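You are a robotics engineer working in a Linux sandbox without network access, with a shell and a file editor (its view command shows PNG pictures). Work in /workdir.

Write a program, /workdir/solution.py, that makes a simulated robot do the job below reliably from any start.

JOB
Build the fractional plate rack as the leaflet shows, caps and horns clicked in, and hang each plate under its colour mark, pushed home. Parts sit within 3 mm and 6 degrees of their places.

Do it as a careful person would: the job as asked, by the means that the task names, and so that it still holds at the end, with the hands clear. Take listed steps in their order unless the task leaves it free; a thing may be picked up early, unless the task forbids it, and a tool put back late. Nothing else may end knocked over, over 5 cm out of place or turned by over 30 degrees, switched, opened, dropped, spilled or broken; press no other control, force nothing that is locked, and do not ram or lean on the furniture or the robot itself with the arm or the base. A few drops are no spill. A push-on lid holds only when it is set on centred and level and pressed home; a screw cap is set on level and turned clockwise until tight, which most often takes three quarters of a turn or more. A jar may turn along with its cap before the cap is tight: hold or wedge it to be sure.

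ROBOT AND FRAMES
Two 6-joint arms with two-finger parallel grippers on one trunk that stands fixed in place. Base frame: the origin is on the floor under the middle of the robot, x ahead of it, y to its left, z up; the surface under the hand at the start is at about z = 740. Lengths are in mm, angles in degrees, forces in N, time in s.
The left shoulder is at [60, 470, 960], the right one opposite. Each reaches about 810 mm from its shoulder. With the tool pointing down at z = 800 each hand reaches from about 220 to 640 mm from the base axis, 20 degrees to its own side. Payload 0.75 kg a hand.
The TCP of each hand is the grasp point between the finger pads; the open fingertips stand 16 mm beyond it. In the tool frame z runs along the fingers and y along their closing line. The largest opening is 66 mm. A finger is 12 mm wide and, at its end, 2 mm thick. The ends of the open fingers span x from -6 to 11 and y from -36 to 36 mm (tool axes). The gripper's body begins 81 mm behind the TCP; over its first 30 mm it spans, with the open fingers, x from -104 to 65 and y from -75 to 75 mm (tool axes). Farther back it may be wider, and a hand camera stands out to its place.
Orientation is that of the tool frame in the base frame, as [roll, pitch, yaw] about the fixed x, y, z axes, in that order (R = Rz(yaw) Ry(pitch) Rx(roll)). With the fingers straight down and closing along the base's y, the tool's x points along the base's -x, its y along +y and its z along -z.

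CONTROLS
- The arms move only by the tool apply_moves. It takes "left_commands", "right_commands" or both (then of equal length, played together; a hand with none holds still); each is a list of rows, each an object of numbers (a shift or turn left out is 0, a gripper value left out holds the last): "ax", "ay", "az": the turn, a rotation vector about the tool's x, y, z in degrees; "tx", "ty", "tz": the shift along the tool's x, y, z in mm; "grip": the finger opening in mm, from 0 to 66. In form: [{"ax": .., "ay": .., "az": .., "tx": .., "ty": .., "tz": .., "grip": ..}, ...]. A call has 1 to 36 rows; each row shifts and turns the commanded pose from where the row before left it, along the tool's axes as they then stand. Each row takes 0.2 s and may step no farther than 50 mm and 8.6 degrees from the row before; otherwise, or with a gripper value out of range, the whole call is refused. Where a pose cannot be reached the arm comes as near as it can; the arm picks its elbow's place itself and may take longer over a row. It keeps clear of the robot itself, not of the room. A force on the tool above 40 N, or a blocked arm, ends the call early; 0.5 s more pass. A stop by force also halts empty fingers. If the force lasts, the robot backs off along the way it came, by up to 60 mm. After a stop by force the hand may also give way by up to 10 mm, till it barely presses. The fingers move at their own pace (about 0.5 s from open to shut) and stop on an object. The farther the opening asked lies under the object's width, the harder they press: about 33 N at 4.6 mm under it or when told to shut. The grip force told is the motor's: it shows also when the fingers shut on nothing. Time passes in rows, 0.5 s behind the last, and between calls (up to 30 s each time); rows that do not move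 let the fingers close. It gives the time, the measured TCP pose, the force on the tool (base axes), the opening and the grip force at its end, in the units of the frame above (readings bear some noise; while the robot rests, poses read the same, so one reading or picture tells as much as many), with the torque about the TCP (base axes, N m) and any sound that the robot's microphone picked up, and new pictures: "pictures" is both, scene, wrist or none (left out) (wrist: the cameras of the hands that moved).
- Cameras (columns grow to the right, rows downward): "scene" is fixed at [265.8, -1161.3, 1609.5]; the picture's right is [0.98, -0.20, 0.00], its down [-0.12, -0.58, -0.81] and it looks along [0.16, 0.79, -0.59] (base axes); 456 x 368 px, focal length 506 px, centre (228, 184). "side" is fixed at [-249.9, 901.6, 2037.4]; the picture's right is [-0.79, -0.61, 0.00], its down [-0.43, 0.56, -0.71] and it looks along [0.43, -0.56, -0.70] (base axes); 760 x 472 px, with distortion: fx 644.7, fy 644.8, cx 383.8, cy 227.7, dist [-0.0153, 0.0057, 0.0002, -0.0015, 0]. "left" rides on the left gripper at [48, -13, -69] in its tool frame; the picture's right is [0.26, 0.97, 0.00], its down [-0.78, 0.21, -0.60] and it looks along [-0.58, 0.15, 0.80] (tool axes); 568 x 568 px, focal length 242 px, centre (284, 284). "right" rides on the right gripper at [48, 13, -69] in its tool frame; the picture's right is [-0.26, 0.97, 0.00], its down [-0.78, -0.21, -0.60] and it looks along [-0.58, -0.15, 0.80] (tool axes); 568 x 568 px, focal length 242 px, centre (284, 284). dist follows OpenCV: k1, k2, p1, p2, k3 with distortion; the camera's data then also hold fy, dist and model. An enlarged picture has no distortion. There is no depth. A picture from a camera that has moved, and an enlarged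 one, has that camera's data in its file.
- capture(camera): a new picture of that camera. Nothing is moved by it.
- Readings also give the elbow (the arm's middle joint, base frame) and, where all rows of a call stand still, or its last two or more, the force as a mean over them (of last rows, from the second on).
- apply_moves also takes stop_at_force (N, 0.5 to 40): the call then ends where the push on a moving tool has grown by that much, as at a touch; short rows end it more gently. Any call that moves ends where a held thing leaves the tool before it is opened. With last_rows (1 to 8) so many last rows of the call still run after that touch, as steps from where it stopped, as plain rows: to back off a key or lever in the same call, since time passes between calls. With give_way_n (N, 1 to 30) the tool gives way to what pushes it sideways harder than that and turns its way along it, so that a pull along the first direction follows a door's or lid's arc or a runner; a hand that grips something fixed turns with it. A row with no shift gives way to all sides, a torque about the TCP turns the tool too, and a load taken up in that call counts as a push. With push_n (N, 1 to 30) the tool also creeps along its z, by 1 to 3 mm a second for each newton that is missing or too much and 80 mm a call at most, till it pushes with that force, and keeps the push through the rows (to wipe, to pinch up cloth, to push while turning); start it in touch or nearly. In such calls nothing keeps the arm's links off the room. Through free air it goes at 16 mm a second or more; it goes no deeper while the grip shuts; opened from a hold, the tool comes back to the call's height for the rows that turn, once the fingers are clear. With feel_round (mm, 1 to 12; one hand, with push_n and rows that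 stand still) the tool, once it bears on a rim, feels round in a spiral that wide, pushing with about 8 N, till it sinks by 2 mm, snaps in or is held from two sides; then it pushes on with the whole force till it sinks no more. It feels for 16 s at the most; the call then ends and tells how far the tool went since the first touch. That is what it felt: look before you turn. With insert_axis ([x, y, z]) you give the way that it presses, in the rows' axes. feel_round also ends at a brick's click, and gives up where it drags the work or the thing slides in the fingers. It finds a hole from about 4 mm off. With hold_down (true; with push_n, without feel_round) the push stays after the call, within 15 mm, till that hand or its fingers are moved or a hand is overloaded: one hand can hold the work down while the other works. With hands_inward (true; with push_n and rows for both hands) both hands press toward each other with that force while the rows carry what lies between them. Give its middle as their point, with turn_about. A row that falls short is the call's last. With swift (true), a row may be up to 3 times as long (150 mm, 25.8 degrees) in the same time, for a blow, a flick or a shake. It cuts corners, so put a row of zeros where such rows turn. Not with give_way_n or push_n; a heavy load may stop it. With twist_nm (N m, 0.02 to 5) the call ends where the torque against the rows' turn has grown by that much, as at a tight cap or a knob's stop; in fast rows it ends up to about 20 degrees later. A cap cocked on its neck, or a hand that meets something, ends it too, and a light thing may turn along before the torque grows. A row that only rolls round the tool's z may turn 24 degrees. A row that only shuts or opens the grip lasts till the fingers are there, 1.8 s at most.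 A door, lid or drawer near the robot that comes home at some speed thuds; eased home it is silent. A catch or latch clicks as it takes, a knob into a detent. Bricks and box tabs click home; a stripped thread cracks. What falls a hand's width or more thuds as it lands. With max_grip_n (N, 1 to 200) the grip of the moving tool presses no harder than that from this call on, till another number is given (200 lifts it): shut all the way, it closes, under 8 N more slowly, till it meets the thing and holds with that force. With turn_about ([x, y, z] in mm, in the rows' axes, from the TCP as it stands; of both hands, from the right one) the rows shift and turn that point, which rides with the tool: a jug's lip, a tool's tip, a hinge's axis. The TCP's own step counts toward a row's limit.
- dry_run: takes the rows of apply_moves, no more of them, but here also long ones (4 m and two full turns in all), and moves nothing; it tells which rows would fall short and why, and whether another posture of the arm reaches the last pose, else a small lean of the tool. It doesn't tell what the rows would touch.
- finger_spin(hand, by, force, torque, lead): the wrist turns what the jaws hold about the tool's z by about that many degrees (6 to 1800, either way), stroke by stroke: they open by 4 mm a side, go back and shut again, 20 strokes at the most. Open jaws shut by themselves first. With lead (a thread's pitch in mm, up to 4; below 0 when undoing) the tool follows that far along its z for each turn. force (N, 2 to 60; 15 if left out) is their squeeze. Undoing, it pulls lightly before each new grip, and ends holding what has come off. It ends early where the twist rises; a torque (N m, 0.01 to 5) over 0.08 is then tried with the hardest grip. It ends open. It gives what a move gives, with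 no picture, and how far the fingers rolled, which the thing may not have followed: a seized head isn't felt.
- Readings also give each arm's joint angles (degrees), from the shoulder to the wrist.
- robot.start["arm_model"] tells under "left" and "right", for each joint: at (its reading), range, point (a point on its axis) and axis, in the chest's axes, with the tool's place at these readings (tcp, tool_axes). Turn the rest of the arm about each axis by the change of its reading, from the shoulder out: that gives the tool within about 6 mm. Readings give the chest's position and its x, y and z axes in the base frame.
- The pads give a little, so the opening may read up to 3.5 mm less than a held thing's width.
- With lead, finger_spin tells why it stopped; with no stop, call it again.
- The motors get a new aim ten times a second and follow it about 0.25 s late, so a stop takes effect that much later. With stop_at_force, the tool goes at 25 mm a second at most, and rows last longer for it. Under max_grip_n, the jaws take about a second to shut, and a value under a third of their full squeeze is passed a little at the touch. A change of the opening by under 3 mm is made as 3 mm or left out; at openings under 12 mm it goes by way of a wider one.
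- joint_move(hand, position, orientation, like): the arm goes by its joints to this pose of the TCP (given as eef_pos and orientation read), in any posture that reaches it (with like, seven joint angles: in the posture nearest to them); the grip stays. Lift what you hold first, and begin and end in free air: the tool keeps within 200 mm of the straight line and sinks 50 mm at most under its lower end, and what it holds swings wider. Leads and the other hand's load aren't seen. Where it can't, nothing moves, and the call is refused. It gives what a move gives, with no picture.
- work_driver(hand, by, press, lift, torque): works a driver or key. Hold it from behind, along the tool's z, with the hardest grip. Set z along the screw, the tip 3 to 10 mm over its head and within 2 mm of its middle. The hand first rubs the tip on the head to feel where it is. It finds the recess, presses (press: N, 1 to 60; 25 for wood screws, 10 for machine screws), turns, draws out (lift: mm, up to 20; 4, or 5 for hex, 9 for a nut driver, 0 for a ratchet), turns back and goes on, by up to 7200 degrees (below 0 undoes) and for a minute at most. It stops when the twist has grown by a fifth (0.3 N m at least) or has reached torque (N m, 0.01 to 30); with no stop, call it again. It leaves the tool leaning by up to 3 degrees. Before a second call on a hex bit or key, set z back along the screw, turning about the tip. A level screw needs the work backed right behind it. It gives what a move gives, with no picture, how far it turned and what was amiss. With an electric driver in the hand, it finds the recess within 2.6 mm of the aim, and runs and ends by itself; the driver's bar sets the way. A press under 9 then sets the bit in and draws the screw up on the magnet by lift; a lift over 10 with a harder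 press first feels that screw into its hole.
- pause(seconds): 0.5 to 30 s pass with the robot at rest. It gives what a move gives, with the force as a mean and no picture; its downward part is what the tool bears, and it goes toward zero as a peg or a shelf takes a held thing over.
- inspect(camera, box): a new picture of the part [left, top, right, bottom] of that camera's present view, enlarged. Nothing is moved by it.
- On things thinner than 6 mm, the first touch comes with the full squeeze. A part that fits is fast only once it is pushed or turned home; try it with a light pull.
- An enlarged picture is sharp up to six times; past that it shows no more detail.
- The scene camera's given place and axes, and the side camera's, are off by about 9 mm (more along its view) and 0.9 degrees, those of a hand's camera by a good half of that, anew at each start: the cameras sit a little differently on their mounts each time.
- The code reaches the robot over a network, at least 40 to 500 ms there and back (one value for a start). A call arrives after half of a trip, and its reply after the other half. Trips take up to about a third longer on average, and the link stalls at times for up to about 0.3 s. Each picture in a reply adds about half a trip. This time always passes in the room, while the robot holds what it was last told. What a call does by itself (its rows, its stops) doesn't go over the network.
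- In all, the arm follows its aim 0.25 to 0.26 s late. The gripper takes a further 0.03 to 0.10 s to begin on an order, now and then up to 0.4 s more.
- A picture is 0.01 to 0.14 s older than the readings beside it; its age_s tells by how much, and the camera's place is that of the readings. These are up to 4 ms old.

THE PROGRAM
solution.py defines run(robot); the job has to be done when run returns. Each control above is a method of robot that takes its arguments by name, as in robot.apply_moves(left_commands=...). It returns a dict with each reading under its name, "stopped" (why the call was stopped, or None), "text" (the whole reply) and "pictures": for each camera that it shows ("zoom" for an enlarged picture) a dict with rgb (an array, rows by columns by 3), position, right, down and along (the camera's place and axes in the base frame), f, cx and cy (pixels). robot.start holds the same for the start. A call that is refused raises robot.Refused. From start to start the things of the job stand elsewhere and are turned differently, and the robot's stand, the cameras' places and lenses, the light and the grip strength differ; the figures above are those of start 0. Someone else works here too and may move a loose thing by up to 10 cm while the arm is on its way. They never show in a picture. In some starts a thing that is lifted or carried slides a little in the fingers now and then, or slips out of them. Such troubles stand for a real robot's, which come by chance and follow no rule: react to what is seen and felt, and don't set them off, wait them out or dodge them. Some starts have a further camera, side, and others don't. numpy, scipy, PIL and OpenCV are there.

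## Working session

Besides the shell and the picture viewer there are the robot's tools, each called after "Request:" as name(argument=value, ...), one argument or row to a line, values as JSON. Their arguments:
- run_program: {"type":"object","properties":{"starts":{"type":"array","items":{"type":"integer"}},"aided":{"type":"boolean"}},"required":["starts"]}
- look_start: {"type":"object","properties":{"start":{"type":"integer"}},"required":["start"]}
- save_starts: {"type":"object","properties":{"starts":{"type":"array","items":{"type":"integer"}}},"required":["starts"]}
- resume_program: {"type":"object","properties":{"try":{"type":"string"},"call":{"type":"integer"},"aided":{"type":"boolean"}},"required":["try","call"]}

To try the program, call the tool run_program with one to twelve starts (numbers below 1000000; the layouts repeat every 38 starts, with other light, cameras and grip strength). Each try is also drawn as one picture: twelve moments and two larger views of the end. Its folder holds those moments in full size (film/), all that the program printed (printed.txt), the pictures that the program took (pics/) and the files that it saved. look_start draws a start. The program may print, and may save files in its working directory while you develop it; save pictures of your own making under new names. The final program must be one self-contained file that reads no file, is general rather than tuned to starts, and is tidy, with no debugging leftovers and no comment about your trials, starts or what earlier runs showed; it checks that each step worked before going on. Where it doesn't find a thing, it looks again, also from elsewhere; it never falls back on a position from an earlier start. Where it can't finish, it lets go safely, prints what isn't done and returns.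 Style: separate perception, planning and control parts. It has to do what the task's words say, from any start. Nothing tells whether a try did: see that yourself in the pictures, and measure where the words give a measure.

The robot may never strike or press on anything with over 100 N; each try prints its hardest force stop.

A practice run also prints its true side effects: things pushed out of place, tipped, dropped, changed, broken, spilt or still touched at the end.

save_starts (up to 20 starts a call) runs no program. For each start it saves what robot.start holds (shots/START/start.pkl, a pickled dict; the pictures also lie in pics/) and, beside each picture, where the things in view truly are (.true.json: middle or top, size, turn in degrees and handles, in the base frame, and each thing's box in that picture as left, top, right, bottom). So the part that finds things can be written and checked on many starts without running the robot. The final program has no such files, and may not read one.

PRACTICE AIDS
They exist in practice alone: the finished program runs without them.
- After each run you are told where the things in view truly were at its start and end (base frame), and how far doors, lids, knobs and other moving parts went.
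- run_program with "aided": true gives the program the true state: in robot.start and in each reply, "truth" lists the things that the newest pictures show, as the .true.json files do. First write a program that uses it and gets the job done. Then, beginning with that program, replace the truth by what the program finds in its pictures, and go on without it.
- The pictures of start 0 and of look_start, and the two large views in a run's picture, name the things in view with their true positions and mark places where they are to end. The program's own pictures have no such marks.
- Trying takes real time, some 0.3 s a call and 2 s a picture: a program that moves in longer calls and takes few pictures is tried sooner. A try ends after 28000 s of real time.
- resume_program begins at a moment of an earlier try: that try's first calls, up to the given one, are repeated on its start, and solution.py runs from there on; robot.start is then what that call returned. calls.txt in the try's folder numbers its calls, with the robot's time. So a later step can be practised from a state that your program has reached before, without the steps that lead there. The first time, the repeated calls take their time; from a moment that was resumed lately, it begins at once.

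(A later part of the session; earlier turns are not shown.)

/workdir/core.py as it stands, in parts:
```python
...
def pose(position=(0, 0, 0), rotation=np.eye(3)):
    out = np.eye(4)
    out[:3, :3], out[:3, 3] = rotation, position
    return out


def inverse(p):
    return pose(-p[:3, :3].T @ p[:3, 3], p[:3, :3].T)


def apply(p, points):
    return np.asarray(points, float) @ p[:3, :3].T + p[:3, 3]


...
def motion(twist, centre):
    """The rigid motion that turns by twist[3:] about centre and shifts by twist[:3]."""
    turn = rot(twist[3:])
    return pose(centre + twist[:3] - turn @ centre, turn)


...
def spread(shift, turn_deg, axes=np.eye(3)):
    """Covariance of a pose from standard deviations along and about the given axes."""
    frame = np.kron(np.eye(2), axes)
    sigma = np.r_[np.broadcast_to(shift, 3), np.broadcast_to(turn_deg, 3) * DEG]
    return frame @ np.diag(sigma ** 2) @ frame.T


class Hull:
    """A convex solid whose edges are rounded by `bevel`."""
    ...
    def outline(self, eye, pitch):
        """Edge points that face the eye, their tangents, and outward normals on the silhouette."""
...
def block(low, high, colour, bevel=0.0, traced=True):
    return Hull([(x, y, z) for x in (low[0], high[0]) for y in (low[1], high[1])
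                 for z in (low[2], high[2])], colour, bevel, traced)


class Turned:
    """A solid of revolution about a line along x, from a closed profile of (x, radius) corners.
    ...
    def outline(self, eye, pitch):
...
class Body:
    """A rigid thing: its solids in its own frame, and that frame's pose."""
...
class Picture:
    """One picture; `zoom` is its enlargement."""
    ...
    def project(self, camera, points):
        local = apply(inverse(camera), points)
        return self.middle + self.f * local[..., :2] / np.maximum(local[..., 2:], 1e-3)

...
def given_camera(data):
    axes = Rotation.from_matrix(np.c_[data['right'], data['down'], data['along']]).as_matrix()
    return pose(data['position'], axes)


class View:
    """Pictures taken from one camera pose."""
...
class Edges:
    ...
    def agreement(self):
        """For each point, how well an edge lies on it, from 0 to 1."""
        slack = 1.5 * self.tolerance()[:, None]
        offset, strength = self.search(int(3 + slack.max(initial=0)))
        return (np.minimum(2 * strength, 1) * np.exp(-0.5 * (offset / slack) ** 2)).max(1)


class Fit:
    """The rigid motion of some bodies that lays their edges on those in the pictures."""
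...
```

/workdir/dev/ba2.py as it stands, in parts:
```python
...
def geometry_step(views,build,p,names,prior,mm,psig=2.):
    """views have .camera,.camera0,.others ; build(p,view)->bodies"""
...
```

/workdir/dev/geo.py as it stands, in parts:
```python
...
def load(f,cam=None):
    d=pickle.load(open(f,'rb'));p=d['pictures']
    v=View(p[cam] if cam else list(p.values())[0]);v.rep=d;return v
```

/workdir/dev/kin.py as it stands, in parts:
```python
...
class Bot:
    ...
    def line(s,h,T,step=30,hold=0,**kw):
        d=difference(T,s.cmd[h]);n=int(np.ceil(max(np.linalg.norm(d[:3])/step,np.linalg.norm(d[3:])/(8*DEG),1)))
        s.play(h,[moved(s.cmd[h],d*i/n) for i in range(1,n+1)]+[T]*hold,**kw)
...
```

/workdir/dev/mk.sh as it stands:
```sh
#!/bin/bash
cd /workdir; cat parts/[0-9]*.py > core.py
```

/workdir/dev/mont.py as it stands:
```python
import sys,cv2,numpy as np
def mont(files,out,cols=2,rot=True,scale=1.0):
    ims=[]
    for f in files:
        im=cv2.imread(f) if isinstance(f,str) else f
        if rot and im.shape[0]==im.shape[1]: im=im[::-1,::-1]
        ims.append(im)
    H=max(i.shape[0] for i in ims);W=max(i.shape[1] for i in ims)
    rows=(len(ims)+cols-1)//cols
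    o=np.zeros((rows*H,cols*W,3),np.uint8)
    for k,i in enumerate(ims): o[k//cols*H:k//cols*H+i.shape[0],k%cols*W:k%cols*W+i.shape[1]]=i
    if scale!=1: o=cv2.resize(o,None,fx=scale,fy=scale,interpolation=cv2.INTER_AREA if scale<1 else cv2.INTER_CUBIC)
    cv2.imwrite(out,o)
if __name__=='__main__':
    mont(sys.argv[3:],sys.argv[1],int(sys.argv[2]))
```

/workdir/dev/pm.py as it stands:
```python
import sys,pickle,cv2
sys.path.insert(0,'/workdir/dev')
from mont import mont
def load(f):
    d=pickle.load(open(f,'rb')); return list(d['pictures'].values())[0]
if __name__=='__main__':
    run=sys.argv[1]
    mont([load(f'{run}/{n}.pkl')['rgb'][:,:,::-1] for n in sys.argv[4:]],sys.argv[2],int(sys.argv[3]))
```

```bash
cd /workdir; python3 dev/pm.py runs/006_start0 tmp/a.png 4 l1 l2 l3 l4 s1 s2 s3 s4; tail -22 runs/006_start0/solution.py
```

```text
    if h in CAM: c,C,f=camera_of(bot,h); cx=cy=284;W=H=568
    else:
        pic=bot.r.start['pictures'][h]; c=pic['position'];C=np.c_[pic['right'],pic['down'],pic['along']];f=pic['f'];cx=pic['cx'];cy=pic['cy'];H,W=pic['rgb'].shape[:2]
    q=C.T@(np.array(target,float)-c); u=cx+f*q[0]/q[2];v=cy+f*q[1]/q[2]; r=f*size/2/q[2]; r2=r*H/W
    box=[int(np.clip(u-r,0,W-20)),int(np.clip(v-r2,0,H-20)),int(np.clip(u+r,20,W)),int(np.clip(v+r2,20,H))]
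    return bot.cap(h,name,box)
def place_cam(bot,h,campos,z,x):
    R=toolR(z,x); bot.go(h,np.array(campos,float)-R@CAM[h],R,frm='cmd')
def run(robot):
    b=Bot(robot)
    R=toolR([-0.35,0,-1],[-1,0,0])
    b.go('right',[260,-250,850],R,frm='cmd')
    for g in (66,44,22,0):
        b.go('right',[260,-250,850],R,frm='cmd',grip=g,hold=4); b.cap('right',f'w{g}'); 
        b.cap('right',f'z{g}',[160,170,410,420])
    b.go('right',[300,-60,980],toolR([0,1,0],[0,0,1]),frm='cmd',grip=66)
    b.go('left',[300,-30,1200],toolR([0,-.3,-1],[0,1,0]),frm='cmd',grip=66)
    b.cap('left','l1'); look(b,'left',[300,-120,980],260,'l2')
    look(b,'scene',[300,-140,980],360,'s1');look(b,'side',[300,-140,980],360,'s2')
    b.go('right',[300,-60,980],toolR([0,1,0],[1,0,0]),frm='cmd',grip=66)
    b.cap('left','l3'); look(b,'left',[300,-120,980],260,'l4')
    look(b,'scene',[300,-140,980],360,'s3');look(b,'side',[300,-140,980],360,'s4')
```

View /workdir/tmp/a.png

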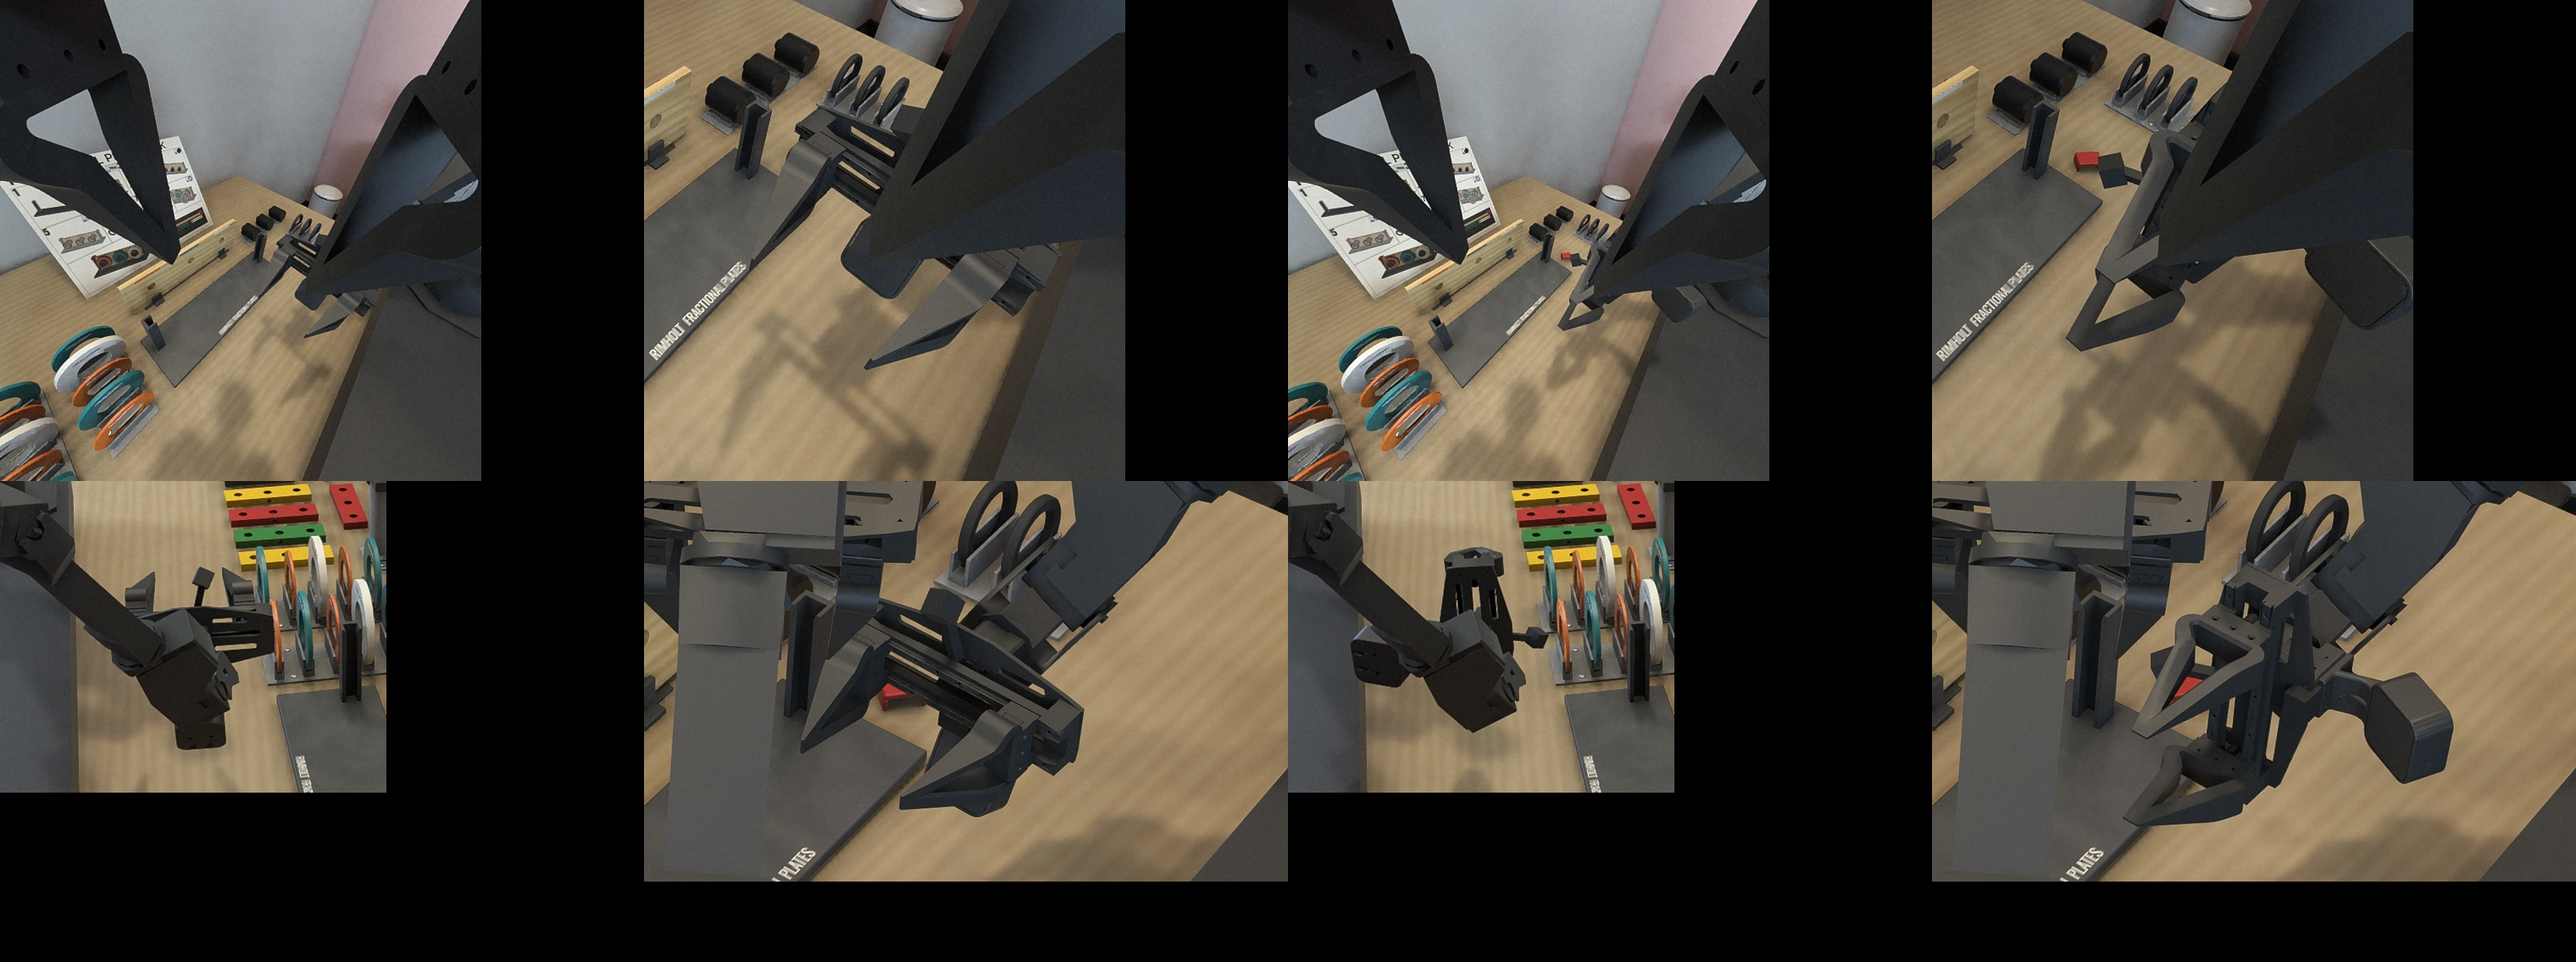

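```bash
cd /workdir; cat > parts/20_models.py <<'E'


# ======================================================================================
# Models of the kit and of the gripper
#
# The kit's frame lies on the table under the middle of the panel's seat: x points away from
# the robot, y along the panel, z up.  Every part has its own x along that x when it is built in.
# ======================================================================================

TABLE_Z = 740.0
TABLE_COLOUR = (165, 140, 100)
GREY, BLACK, STEEL = (72, 72, 72), (28, 28, 30), (125, 125, 125)
PLYWOOD, RED, PAPER, GRIPPER_GREY = (185, 165, 110), (170, 45, 45), (205, 205, 200), (50, 52, 56)

BASE_TOP, POST_TOP, POST_Y = 12.0, 112.5, 167.0
PANEL_HALF, PANEL_HEIGHT, PANEL_FACE = 170.0, 100.0, -6.0
HOLE_HEIGHT, HOLE_PITCH = 57.0, 112.6
HORN_RADIUS, HORN_LENGTH, PEG_LENGTH = 23.5, 52.2, 11.6
CAP_HEIGHT, CAP_TOP = 15.0, 4.0
BORE = 26.2
RINGS = {'bumper': (35.0, 8.0, (45, 45, 50)), 'orange': (44.0, 4.0, (190, 90, 35)),
         'teal': (48.0, 6.0, (40, 115, 120)), 'white': (52.0, 10.0, (195, 195, 195))}
MARKS = {'orange': HOLE_PITCH, 'teal': 0.0, 'white': -HOLE_PITCH}
SIDES = (-1, 1)


def panel_solids():
    solids = [block([PANEL_FACE, -PANEL_HALF, 0], [-PANEL_FACE, PANEL_HALF, PANEL_HEIGHT], PLYWOOD)]
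    for colour, y in MARKS.items():
        solids.append(block([PANEL_FACE - 0.1, y - 30, PANEL_HEIGHT - 7.2], [PANEL_FACE, y + 30, PANEL_HEIGHT],
                            RINGS[colour][2]))
        solids.append(Turned([(PANEL_FACE - 0.01, 0), (PANEL_FACE - 0.01, 9.5), (PANEL_FACE, 0)], [],
                             PLYWOOD, (y, HOLE_HEIGHT)))
    return solids


def cap_solids():
    """The origin is at the middle of the cap's underside, which comes to lie on the post."""
    return [block([-15.1, -10.5, 0], [15.1, 10.5, CAP_TOP], RED, 1.0)] + [
        block([s * 12.5, -10.5, CAP_TOP - CAP_HEIGHT], [s * 15.1, 10.5, 0], RED, 0.6) for s in SIDES]


def horn_solids():
    """The origin is at the middle of the horn's body; the peg points along x."""
    nose, back, tip = -HORN_LENGTH / 2, HORN_LENGTH / 2, HORN_LENGTH / 2 + PEG_LENGTH
    profile = [(nose, 0), (nose, 20.8), (nose + 4.5, HORN_RADIUS), (back, HORN_RADIUS), (back, 8.9),
               (tip - 2.1, 8.9), (tip, 6.8), (tip, 0)]
    cores = [(nose, nose + 4.5, 0, 20.8), (nose + 4.5, back, 0, HORN_RADIUS), (back, tip - 2.1, 0, 8.9)]
    return [Turned(profile, cores, BLACK)]


def ring_solids(radius, thickness, colour):
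    half = thickness / 2
    return [Turned([(-half, BORE), (-half, radius), (half, radius), (half, BORE)],
                   [(-half, half, BORE, radius)], colour)]


SOLIDS = {'panel': panel_solids(), 'cap': cap_solids(), 'horn': horn_solids(),
          **{kind: ring_solids(*size) for kind, size in RINGS.items()}}


def base_solids():
    solids = [block([-85, -190, 0], [35, 190, BASE_TOP], GREY, 1.5)]
    flange = ((11.5, BASE_TOP), (11.5, POST_TOP), (8.3, POST_TOP), (6.5, POST_TOP - 8), (6.5, BASE_TOP))
    for end in SIDES:
        solids.append(block([-11.5, end * 171, BASE_TOP], [11.5, end * 176, POST_TOP], GREY, 0.7))
        solids += [Hull([(s * x, end * y, z) for y in (158, 171) for x, z in flange], GREY, 0.5) for s in SIDES]
    return solids


def packed_kit(frame):
    """The fixtures, and the parts that come packed in them, for a kit whose frame is given."""
    def part(kind, *position):
        return Body(kind, SOLIDS[kind], frame @ pose(position))

    fixtures = [Body('base', base_solids(), frame)]
    parts = [part('panel', 105, 0, 6)] + [part('horn', 85.1, -240.9 - 80 * k, 27.5) for k in range(3)]
    clips = [block([105 + s * 6.7, y - 10, 0], [105 + s * 10, y + 10, 22], GREY, traced=False)
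             for s in SIDES for y in (-110, 110)]
    fixtures.append(Body('holder', clips, frame))
    fixtures.append(Body('cradle', [block([60.1, -432.7, 0], [110.5, -208.3, 1.3], STEEL, 0.5)], frame))
    for y, kinds in ((262.9, ('orange', 'teal', 'orange', 'white', 'teal')),
                     (382.9, ('teal', 'orange', 'white', 'orange', 'teal')), (-392.3, ('bumper',) * 3)):
        solids = [block([-91, y - 36.5, 0], [36 * len(kinds) - 95, y + 36.5, 3.3], STEEL, 0.5)]
        for slot, kind in enumerate(kinds):
            x, (radius, thickness, _) = 36 * slot - 75, RINGS[kind]
            parts.append(part(kind, x, y, radius + 3.9))
            solids += [block([x + s * (thickness / 2 + 0.7), y - 31.3, 3.3],
                             [x + s * (thickness / 2 + 3.7), y + 31.3, 28.5], STEEL, 0.5) for s in SIDES]
        fixtures.append(Body('stand', solids, frame))
    leaflet = Hull([(x + thick, y, z) for x, z in ((205, 0), (310, 260)) for thick in (0, 5) for y in (-185, 185)],
                   PAPER, traced=False)
    fixtures.append(Body('leaflet', [leaflet], frame))
    return fixtures, parts


TIP = np.array([3.7, 0.0, 16.0])
FINGER = ((-1.07, -0.34, 15.8), (8.43, 0, 16.5), (-1.07, 1.0, 15.8), (8.43, 1.35, 16.5),
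          (-21.3, 5.3, -40), (-21.3, 6, -40), (19.0, 6.2, -40), (19.7, 26.5, -40))
CARRIAGE = [(x, y, z) for x, z in ((-23, -55), (-23, -82), (31, -82), (31, -52), (25, -35), (-15, -35))
            for y in (-1, 24)]
HAND_BLOCKS = (((-18, -75, -104), (22, 75, -81)), ((-36, -50, -135), (34, 50, -100)),
               ((-25, -33, -225), (42, 33, -135)), ((-104, -22, -132), (-36, 22, -88)))


def finger_solids(corners, opening, traced):
    return [Hull([(x, s * (y + opening / 2), z) for x, y, z in corners], GRIPPER_GREY, traced=traced)
            for s in SIDES]


def hand_solids(opening):
    """The gripper in the tool's frame; only the fingers have edges that are looked for."""
    return (finger_solids(FINGER, opening, True) + finger_solids(CARRIAGE, opening, False)
            + [block(low, high, GRIPPER_GREY, traced=False) for low, high in HAND_BLOCKS])
E
bash dev/mk.sh; cat > dev/g.py <<'E'
import sys,pickle;sys.path.insert(0,'/workdir');sys.path.insert(0,'/workdir/dev')
from core import *
from mont import mont
np.set_printoptions(precision=2,suppress=True,linewidth=200)
def tcp_of(s,h): return pose(s[h+'_eef_pos'],Rotation.from_euler('xyz',s[h+'_orientation'],degrees=True).as_matrix())
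def nominal_eye(h):
    d=pickle.load(open('/workdir/shots/0/start.pkl','rb'));return inverse(tcp_of(d,h))@given_camera(d['pictures'][h])
def bright(rgb,gam=.7): return np.ascontiguousarray((255*(rgb[:,:,::-1]/255.)**gam).astype(np.uint8))
def wire(im,pic,cam,bodies,col=(0,255,0)):
    for b in bodies:
        for s in b.solids:
            if isinstance(s,Hull):
                for a,d in zip(s.start,s.span):
                    P=apply(b.pose,[a,a+d])
                    if (apply(inverse(cam),P)[:,2]<20).any(): continue
                    p=(pic.project(cam,P)-.5)*16;cv2.line(im,tuple(p[0].astype(int).tolist()),tuple(p[1].astype(int).tolist()),col,1,cv2.LINE_AA,4)
            else:
                P=apply(b.pose,s.outline(apply(inverse(b.pose),cam[:3,3]),2)[0])
                for p in pic.project(cam,P[apply(inverse(cam),P)[:,2]>20]): cv2.circle(im,(int((p[0]-.5)*16),int((p[1]-.5)*16)),10,col,-1,cv2.LINE_AA,4)
    return im
def overlay(e,gam=.7):
    im=bright(e.picture.rgb,gam);a=e.agreement()
    for p,k in zip(e.pixels,a): cv2.circle(im,(int((p[0]-.5)*16),int((p[1]-.5)*16)),16,(0,255,0) if k>.4 else (0,0,255),-1,cv2.LINE_AA,4)
    return im
def loadpic(f):
    r=pickle.load(open(f,'rb'));d=list(r['pictures'].values())[0];return r,Picture(d),given_camera(d)
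E
cat > /tmp/t.py <<'E'
from g import *
fx,pa=packed_kit(pose([490,-120,740]));ims=[]
for n in('s1','s2','s3','s4'):
    r,pic,cam=loadpic(f'runs/006_start0/{n}.pkl');v=View(cam,[pic])
    f=Fit([v],fx+pa,cam[:3,3],spread(8,.7));cam=inverse(f.motion)@cam;v.camera=cam
    T=tcp_of(r['state'],'right');H=Body('h',hand_solids(66),T)
    f2=Fit([v],[H],T[:3,3],spread(5,2));H.pose=f2.motion@T;print(f.quality,f2.quality,f2.twist)
    H.solids=H.solids+[block([36,1,-92],[64,25,-66],RED)]
    ims.append(cv2.resize(wire(bright(pic.rgb,.5),pic,cam,[H]),None,fx=900/pic.size[0],fy=900/pic.size[0]))
mont(ims,'tmp/a.png',2)
E
PYTHONPATH=dev python3 /tmp/t.py
```

```text
Traceback (most recent call last):
  File "/tmp/t.py", line 1, in <module>
    from g import *
  File "/workdir/dev/g.py", line 2, in <module>
    from core import *
  File "/workdir/core.py", line 6, in <module>
    import cv2
ModuleNotFoundError: No module named 'cv2'
```

View /workdir/tmp/a.png

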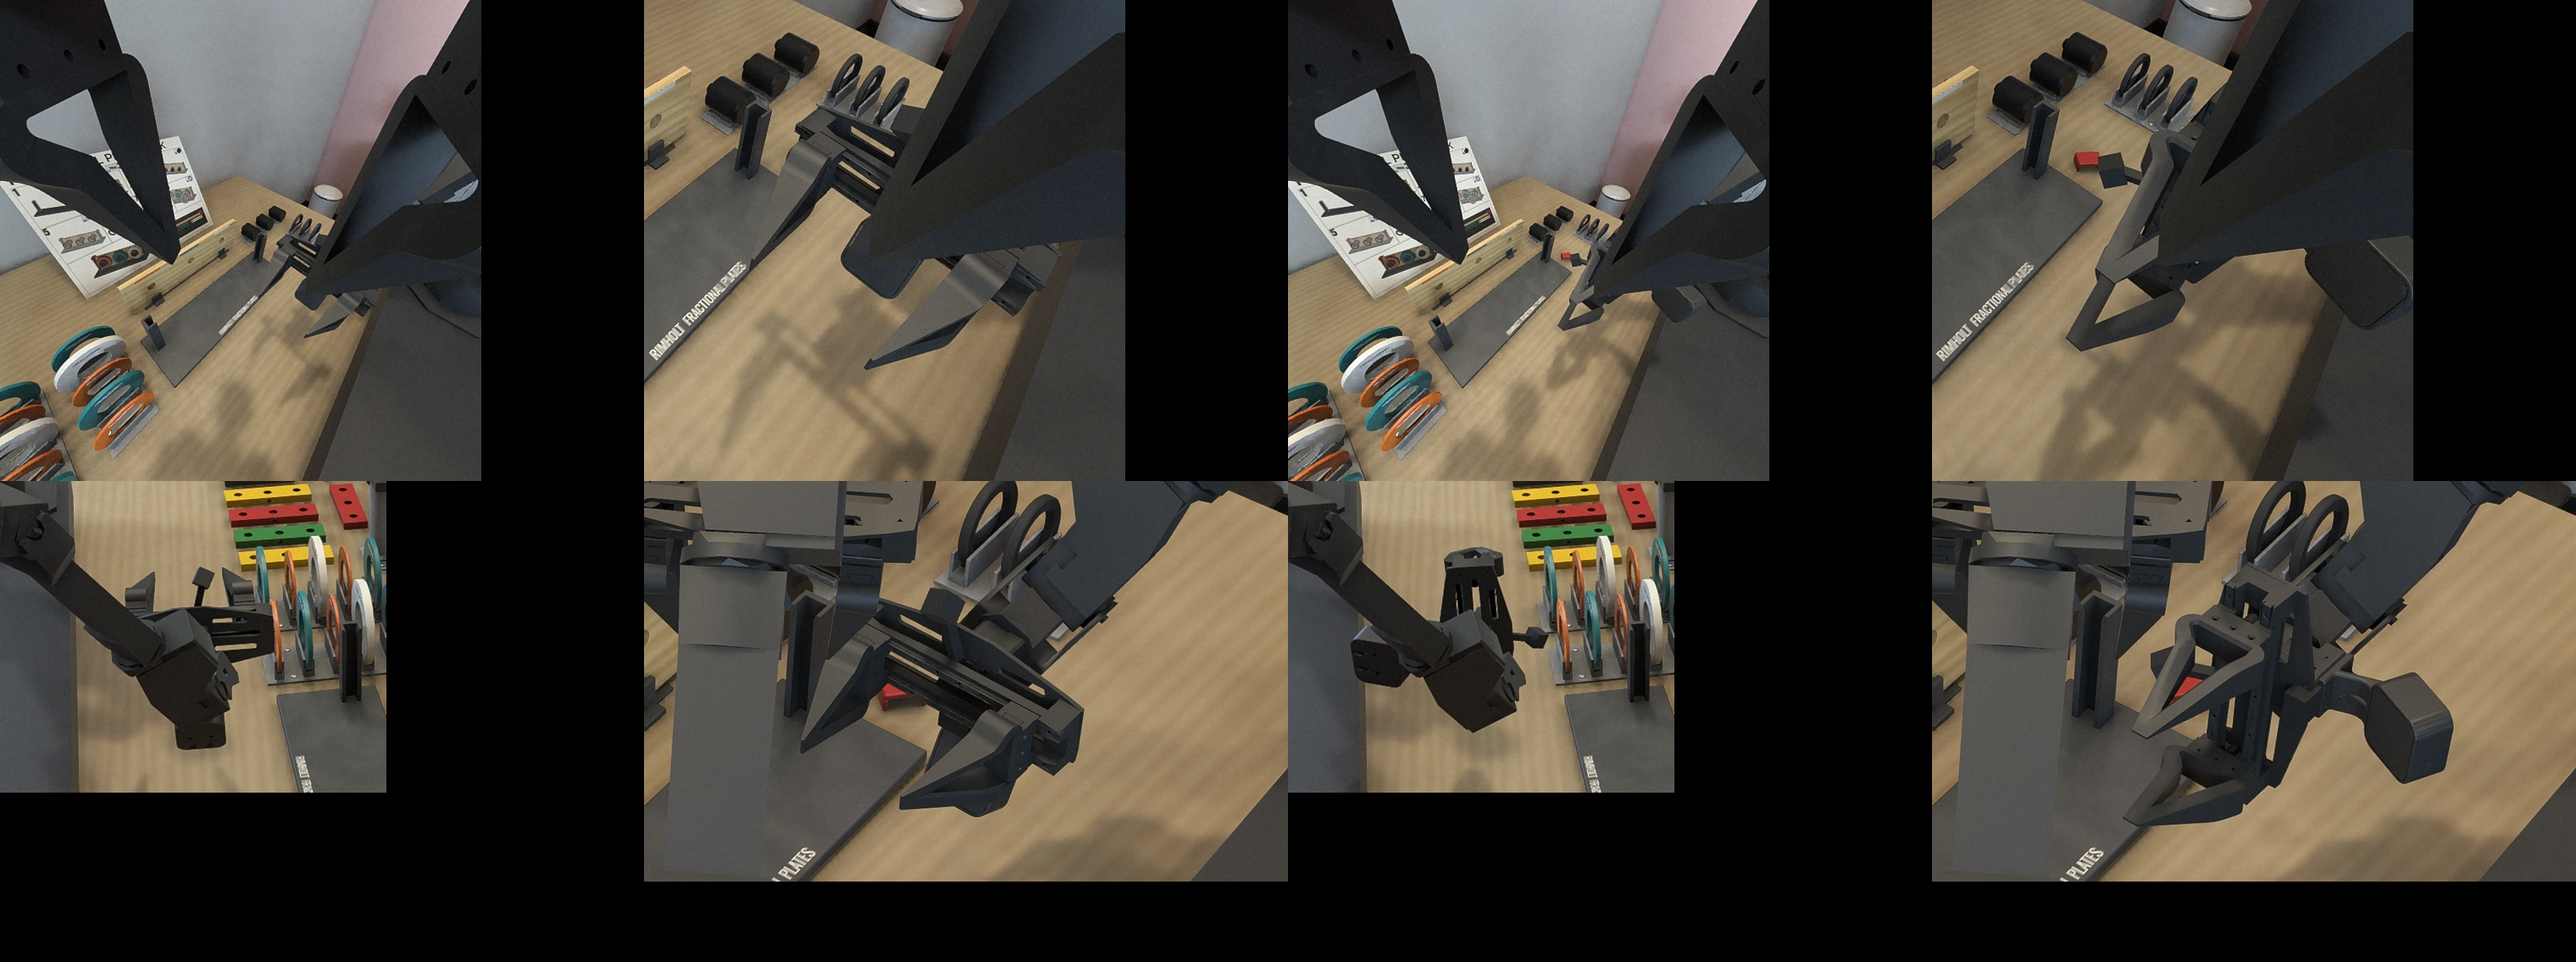

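```bash
cd /workdir; echo $PYTHONPATH; cat > py <<'E'
#!/bin/bash
cd /workdir; PYTHONPATH=$PYTHONPATH:/workdir/dev:/workdir OMP_NUM_THREADS=1 OPENBLAS_NUM_THREADS=1 exec python3 "$@"
E
chmod +x py; ./py /tmp/t.py
```

```text
0.7300829516421592 0.8105867300125218 [ 6.71 -1.91 -1.99 -0.    0.02 -0.02]
0.3744654581110627 0.5441030175734353 [ 5.76  0.1   0.7  -0.01  0.02 -0.05]
0.7517833975465286 0.8157155932048429 [ 2.6  -1.28 -2.22 -0.01  0.    0.  ]
0.3726587552171811 0.6546086799919283 [ 4.66  0.64  1.65 -0.   -0.   -0.03]
```

View /workdir/tmp/a.png

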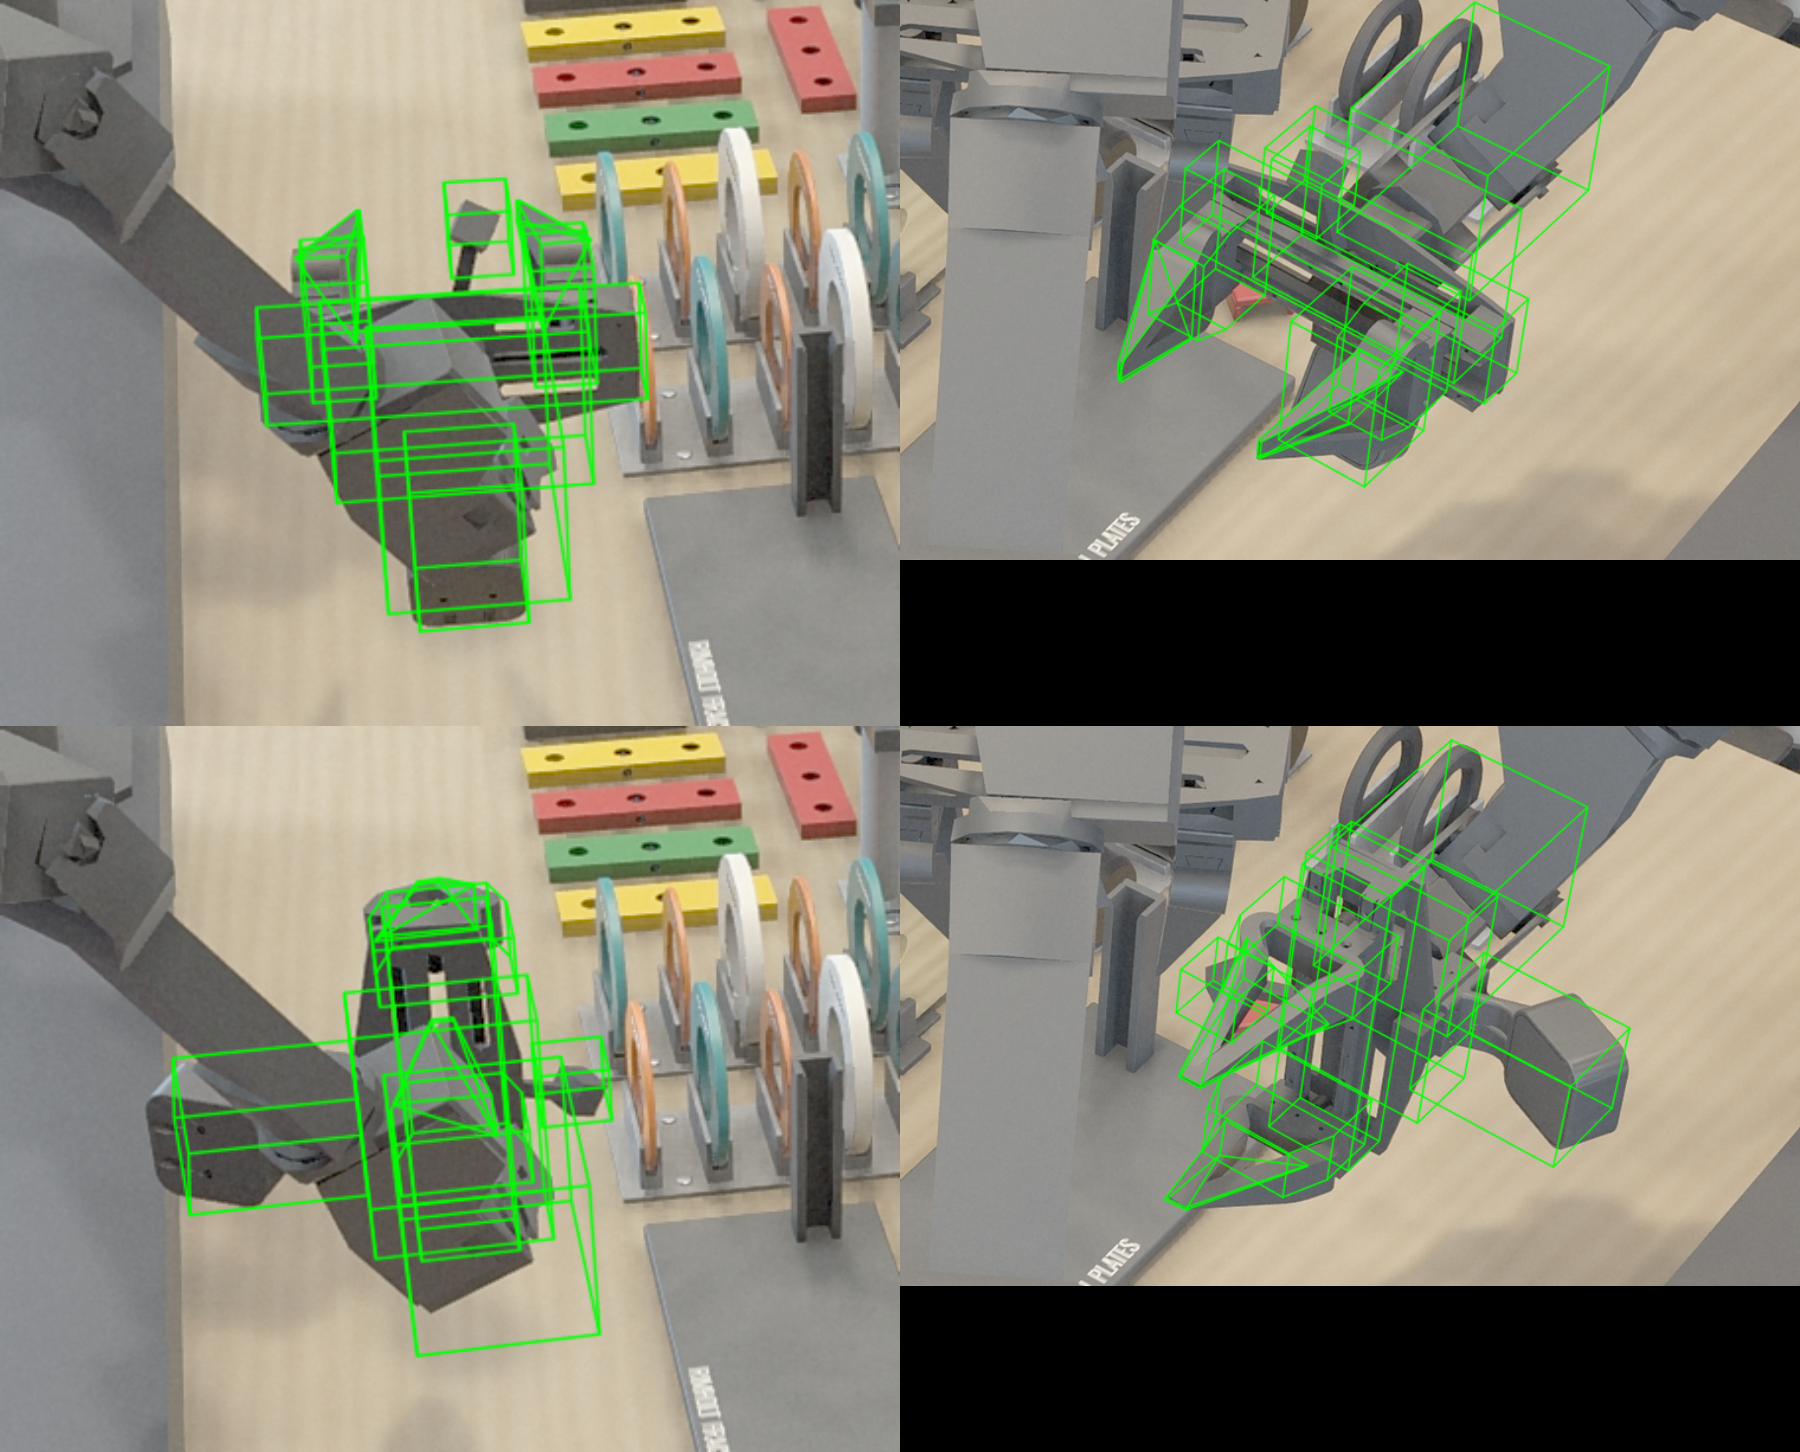

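```bash
cd /workdir; cat > /tmp/t.py <<'E'
from g import *
fx,pa=packed_kit(pose([490,-120,740]));ims=[]
def loc(files):
    L=[loadpic(f) for f in files];cam=L[0][2];v=View(cam,[l[1] for l in L])
    f=Fit([v],fx+pa,cam[:3,3],spread(7,2));v.camera=inverse(f.motion)@cam;return v
import glob
for ns in ('a1 a2 a3','b1 b2 b3','c1 c2 c3 c4','d1 d2','e1 e2'):
    v=loc([f'runs/005_start0/{n}.pkl' for n in ns.split()])
    for pic in v.pictures: ims.append(wire(bright(pic.rgb,.6),pic,v.camera,[b for b in fx if b.kind in('holder','cradle','leaflet')]))
mont(ims[:12],'tmp/a.png',4,scale=.85)
E
./py /tmp/t.py
```

```text
(no output)
```

View /workdir/tmp/a.png

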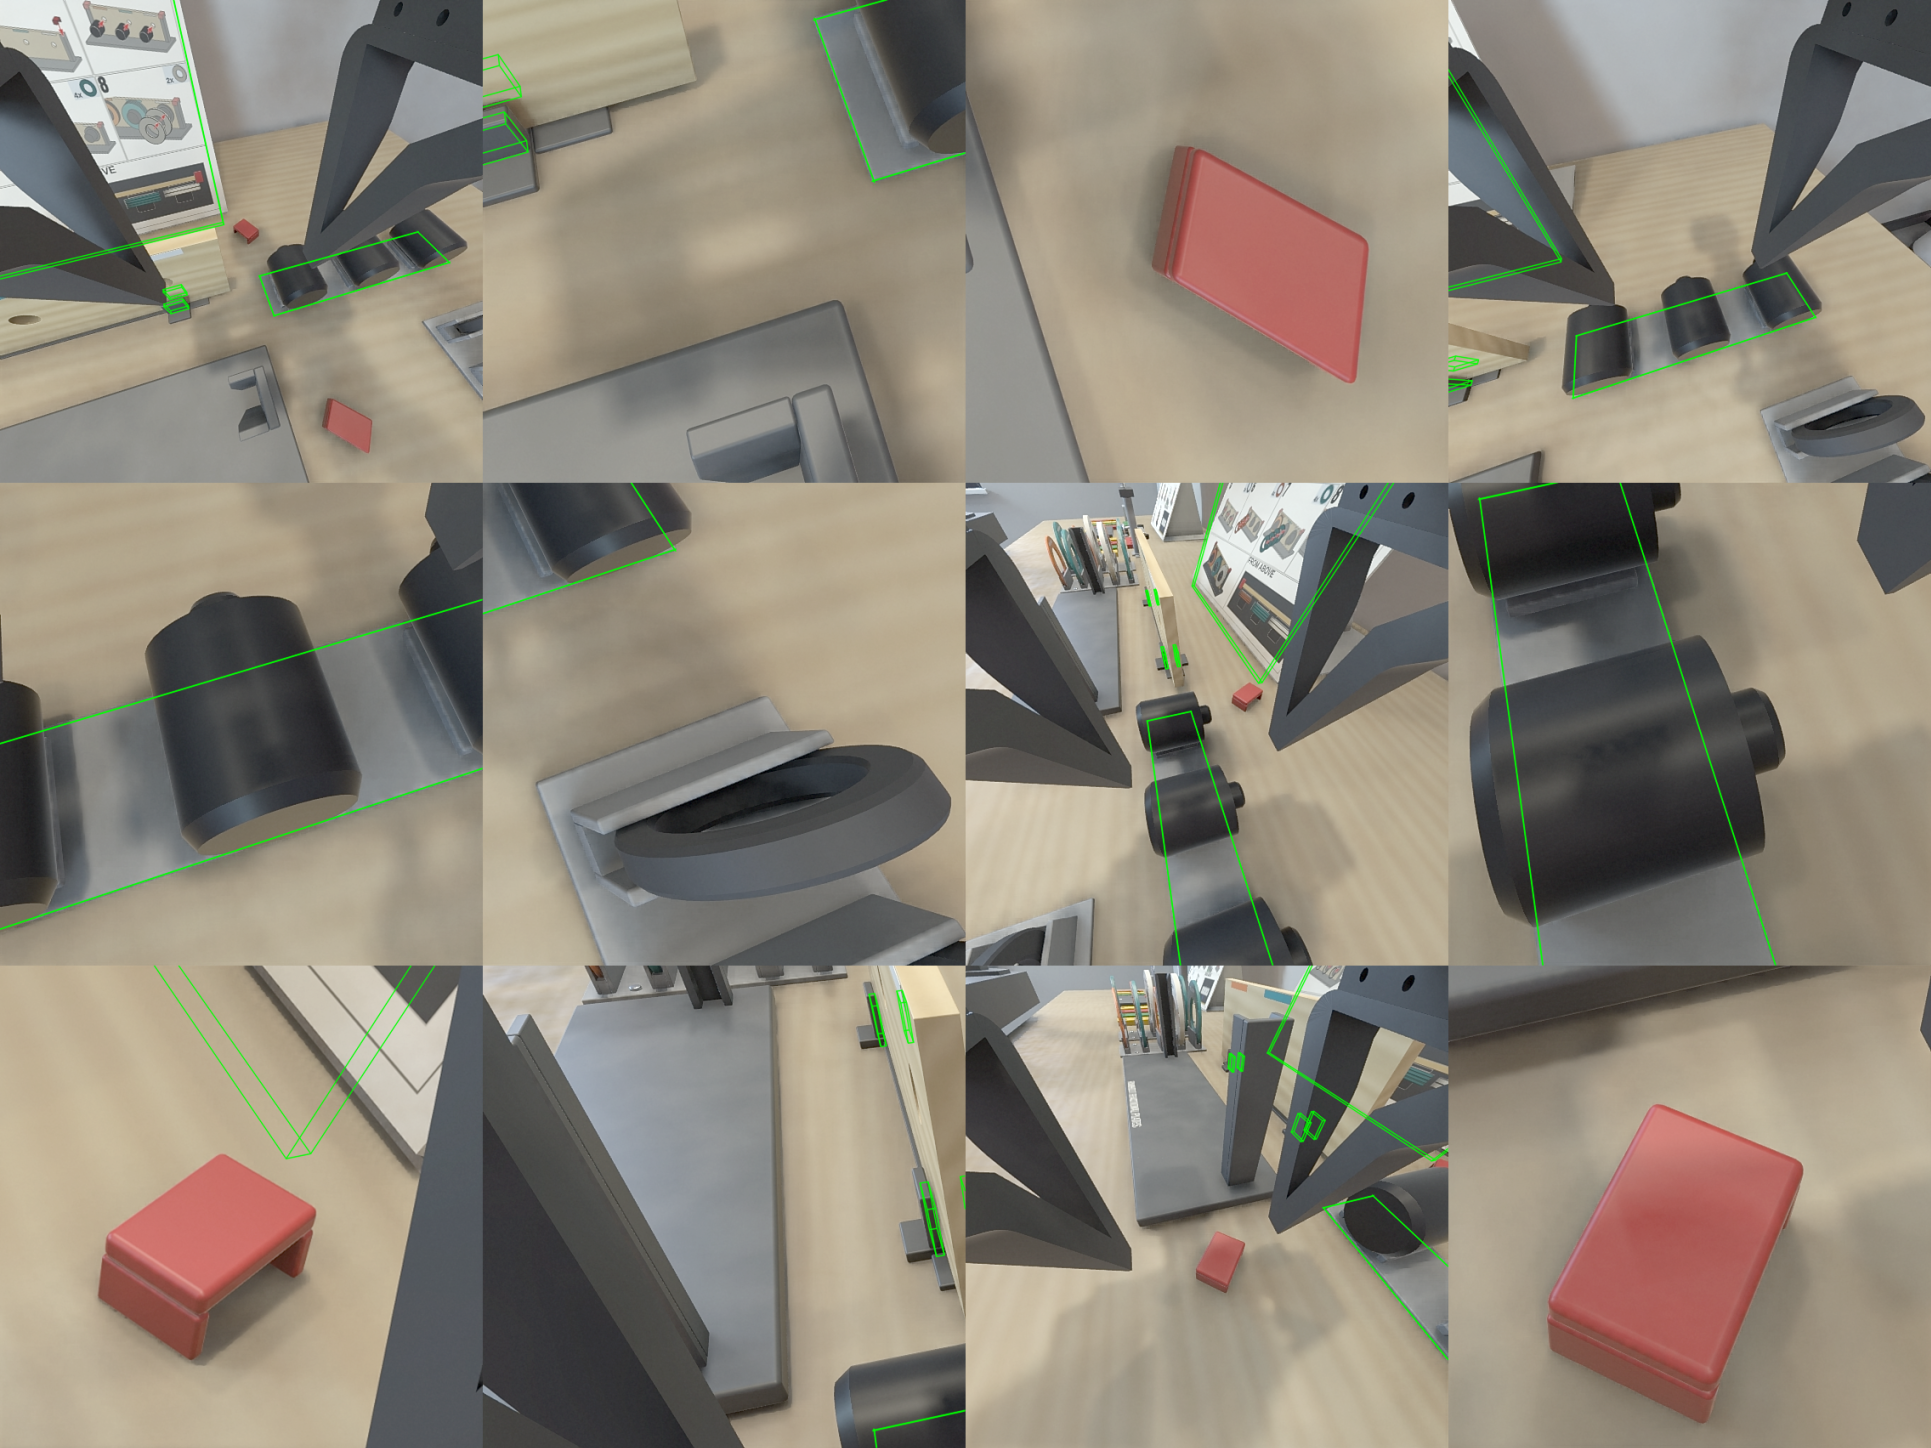

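```bash
cd /workdir; cat > dev/y0.py <<'E'
Y0=[-120,-120,-20,-70,-120,-20,-20,-20,-20,-120,30,-20,-20,-20,30,-20,-120,-20,-20,-70,-70,-20,-20,-70,-20,-120,-20,-70,30,-20,30,-120,-70,-120,-20,-20,-20,-120]
E
cat > /tmp/t.py <<'E'
from g import *
from y0 import Y0
from ba2 import geometry_step
def leaf(p,v):
    return [Body('l',[Hull([(x+t,y,z) for x,z in((p['x0'],p['z0']),(p['x1'],p['z1'])) for t in(0,3) for y in(p['ya'],p['yb'])],(215,215,210))],pose([490,v.y0,740]))]
p=dict(x0=225,z0=2,x1=325,z1=260,ya=-195,yb=195)
views=[]
for s in (0,2,3,10,5,6,14,19,23,25):
    d=pickle.load(open(f'shots/{s}/start.pkl','rb'));fx,pa=packed_kit(pose([490,Y0[s],740]))
    for c in('scene','side'):
        cam=given_camera(d['pictures'][c]);v=View(cam,[Picture(d['pictures'][c])]);f=Fit([v],fx+pa,cam[:3,3],spread(8,.7));v.camera=inverse(f.motion)@cam
        v.camera0=v.camera.copy();v.y0=v.key=Y0[s];v.others=pa;views.append(v)
for mm in(12,8,6,4,3,2,2,1.5,1): geometry_step(views,leaf,p,list(p),spread(.5,.05),mm,20);print({k:round(x,1) for k,x in p.items()})
mont([wire(bright(v.pictures[0].rgb,1),v.pictures[0],v.camera,leaf(p,v))[:400,:600] for v in views[:12]],'tmp/a.png',4,scale=.75)
E
./py /tmp/t.py | tail -3
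```

```text
{'x0': 219.3, 'z0': 0.7, 'x1': 325.9, 'z1': 250.3, 'ya': -192.1, 'yb': 198.5}
{'x0': 218.9, 'z0': 0.7, 'x1': 325.8, 'z1': 249.8, 'ya': -192.0, 'yb': 198.6}
{'x0': 218.7, 'z0': 0.6, 'x1': 325.6, 'z1': 249.4, 'ya': -192.0, 'yb': 198.7}
```

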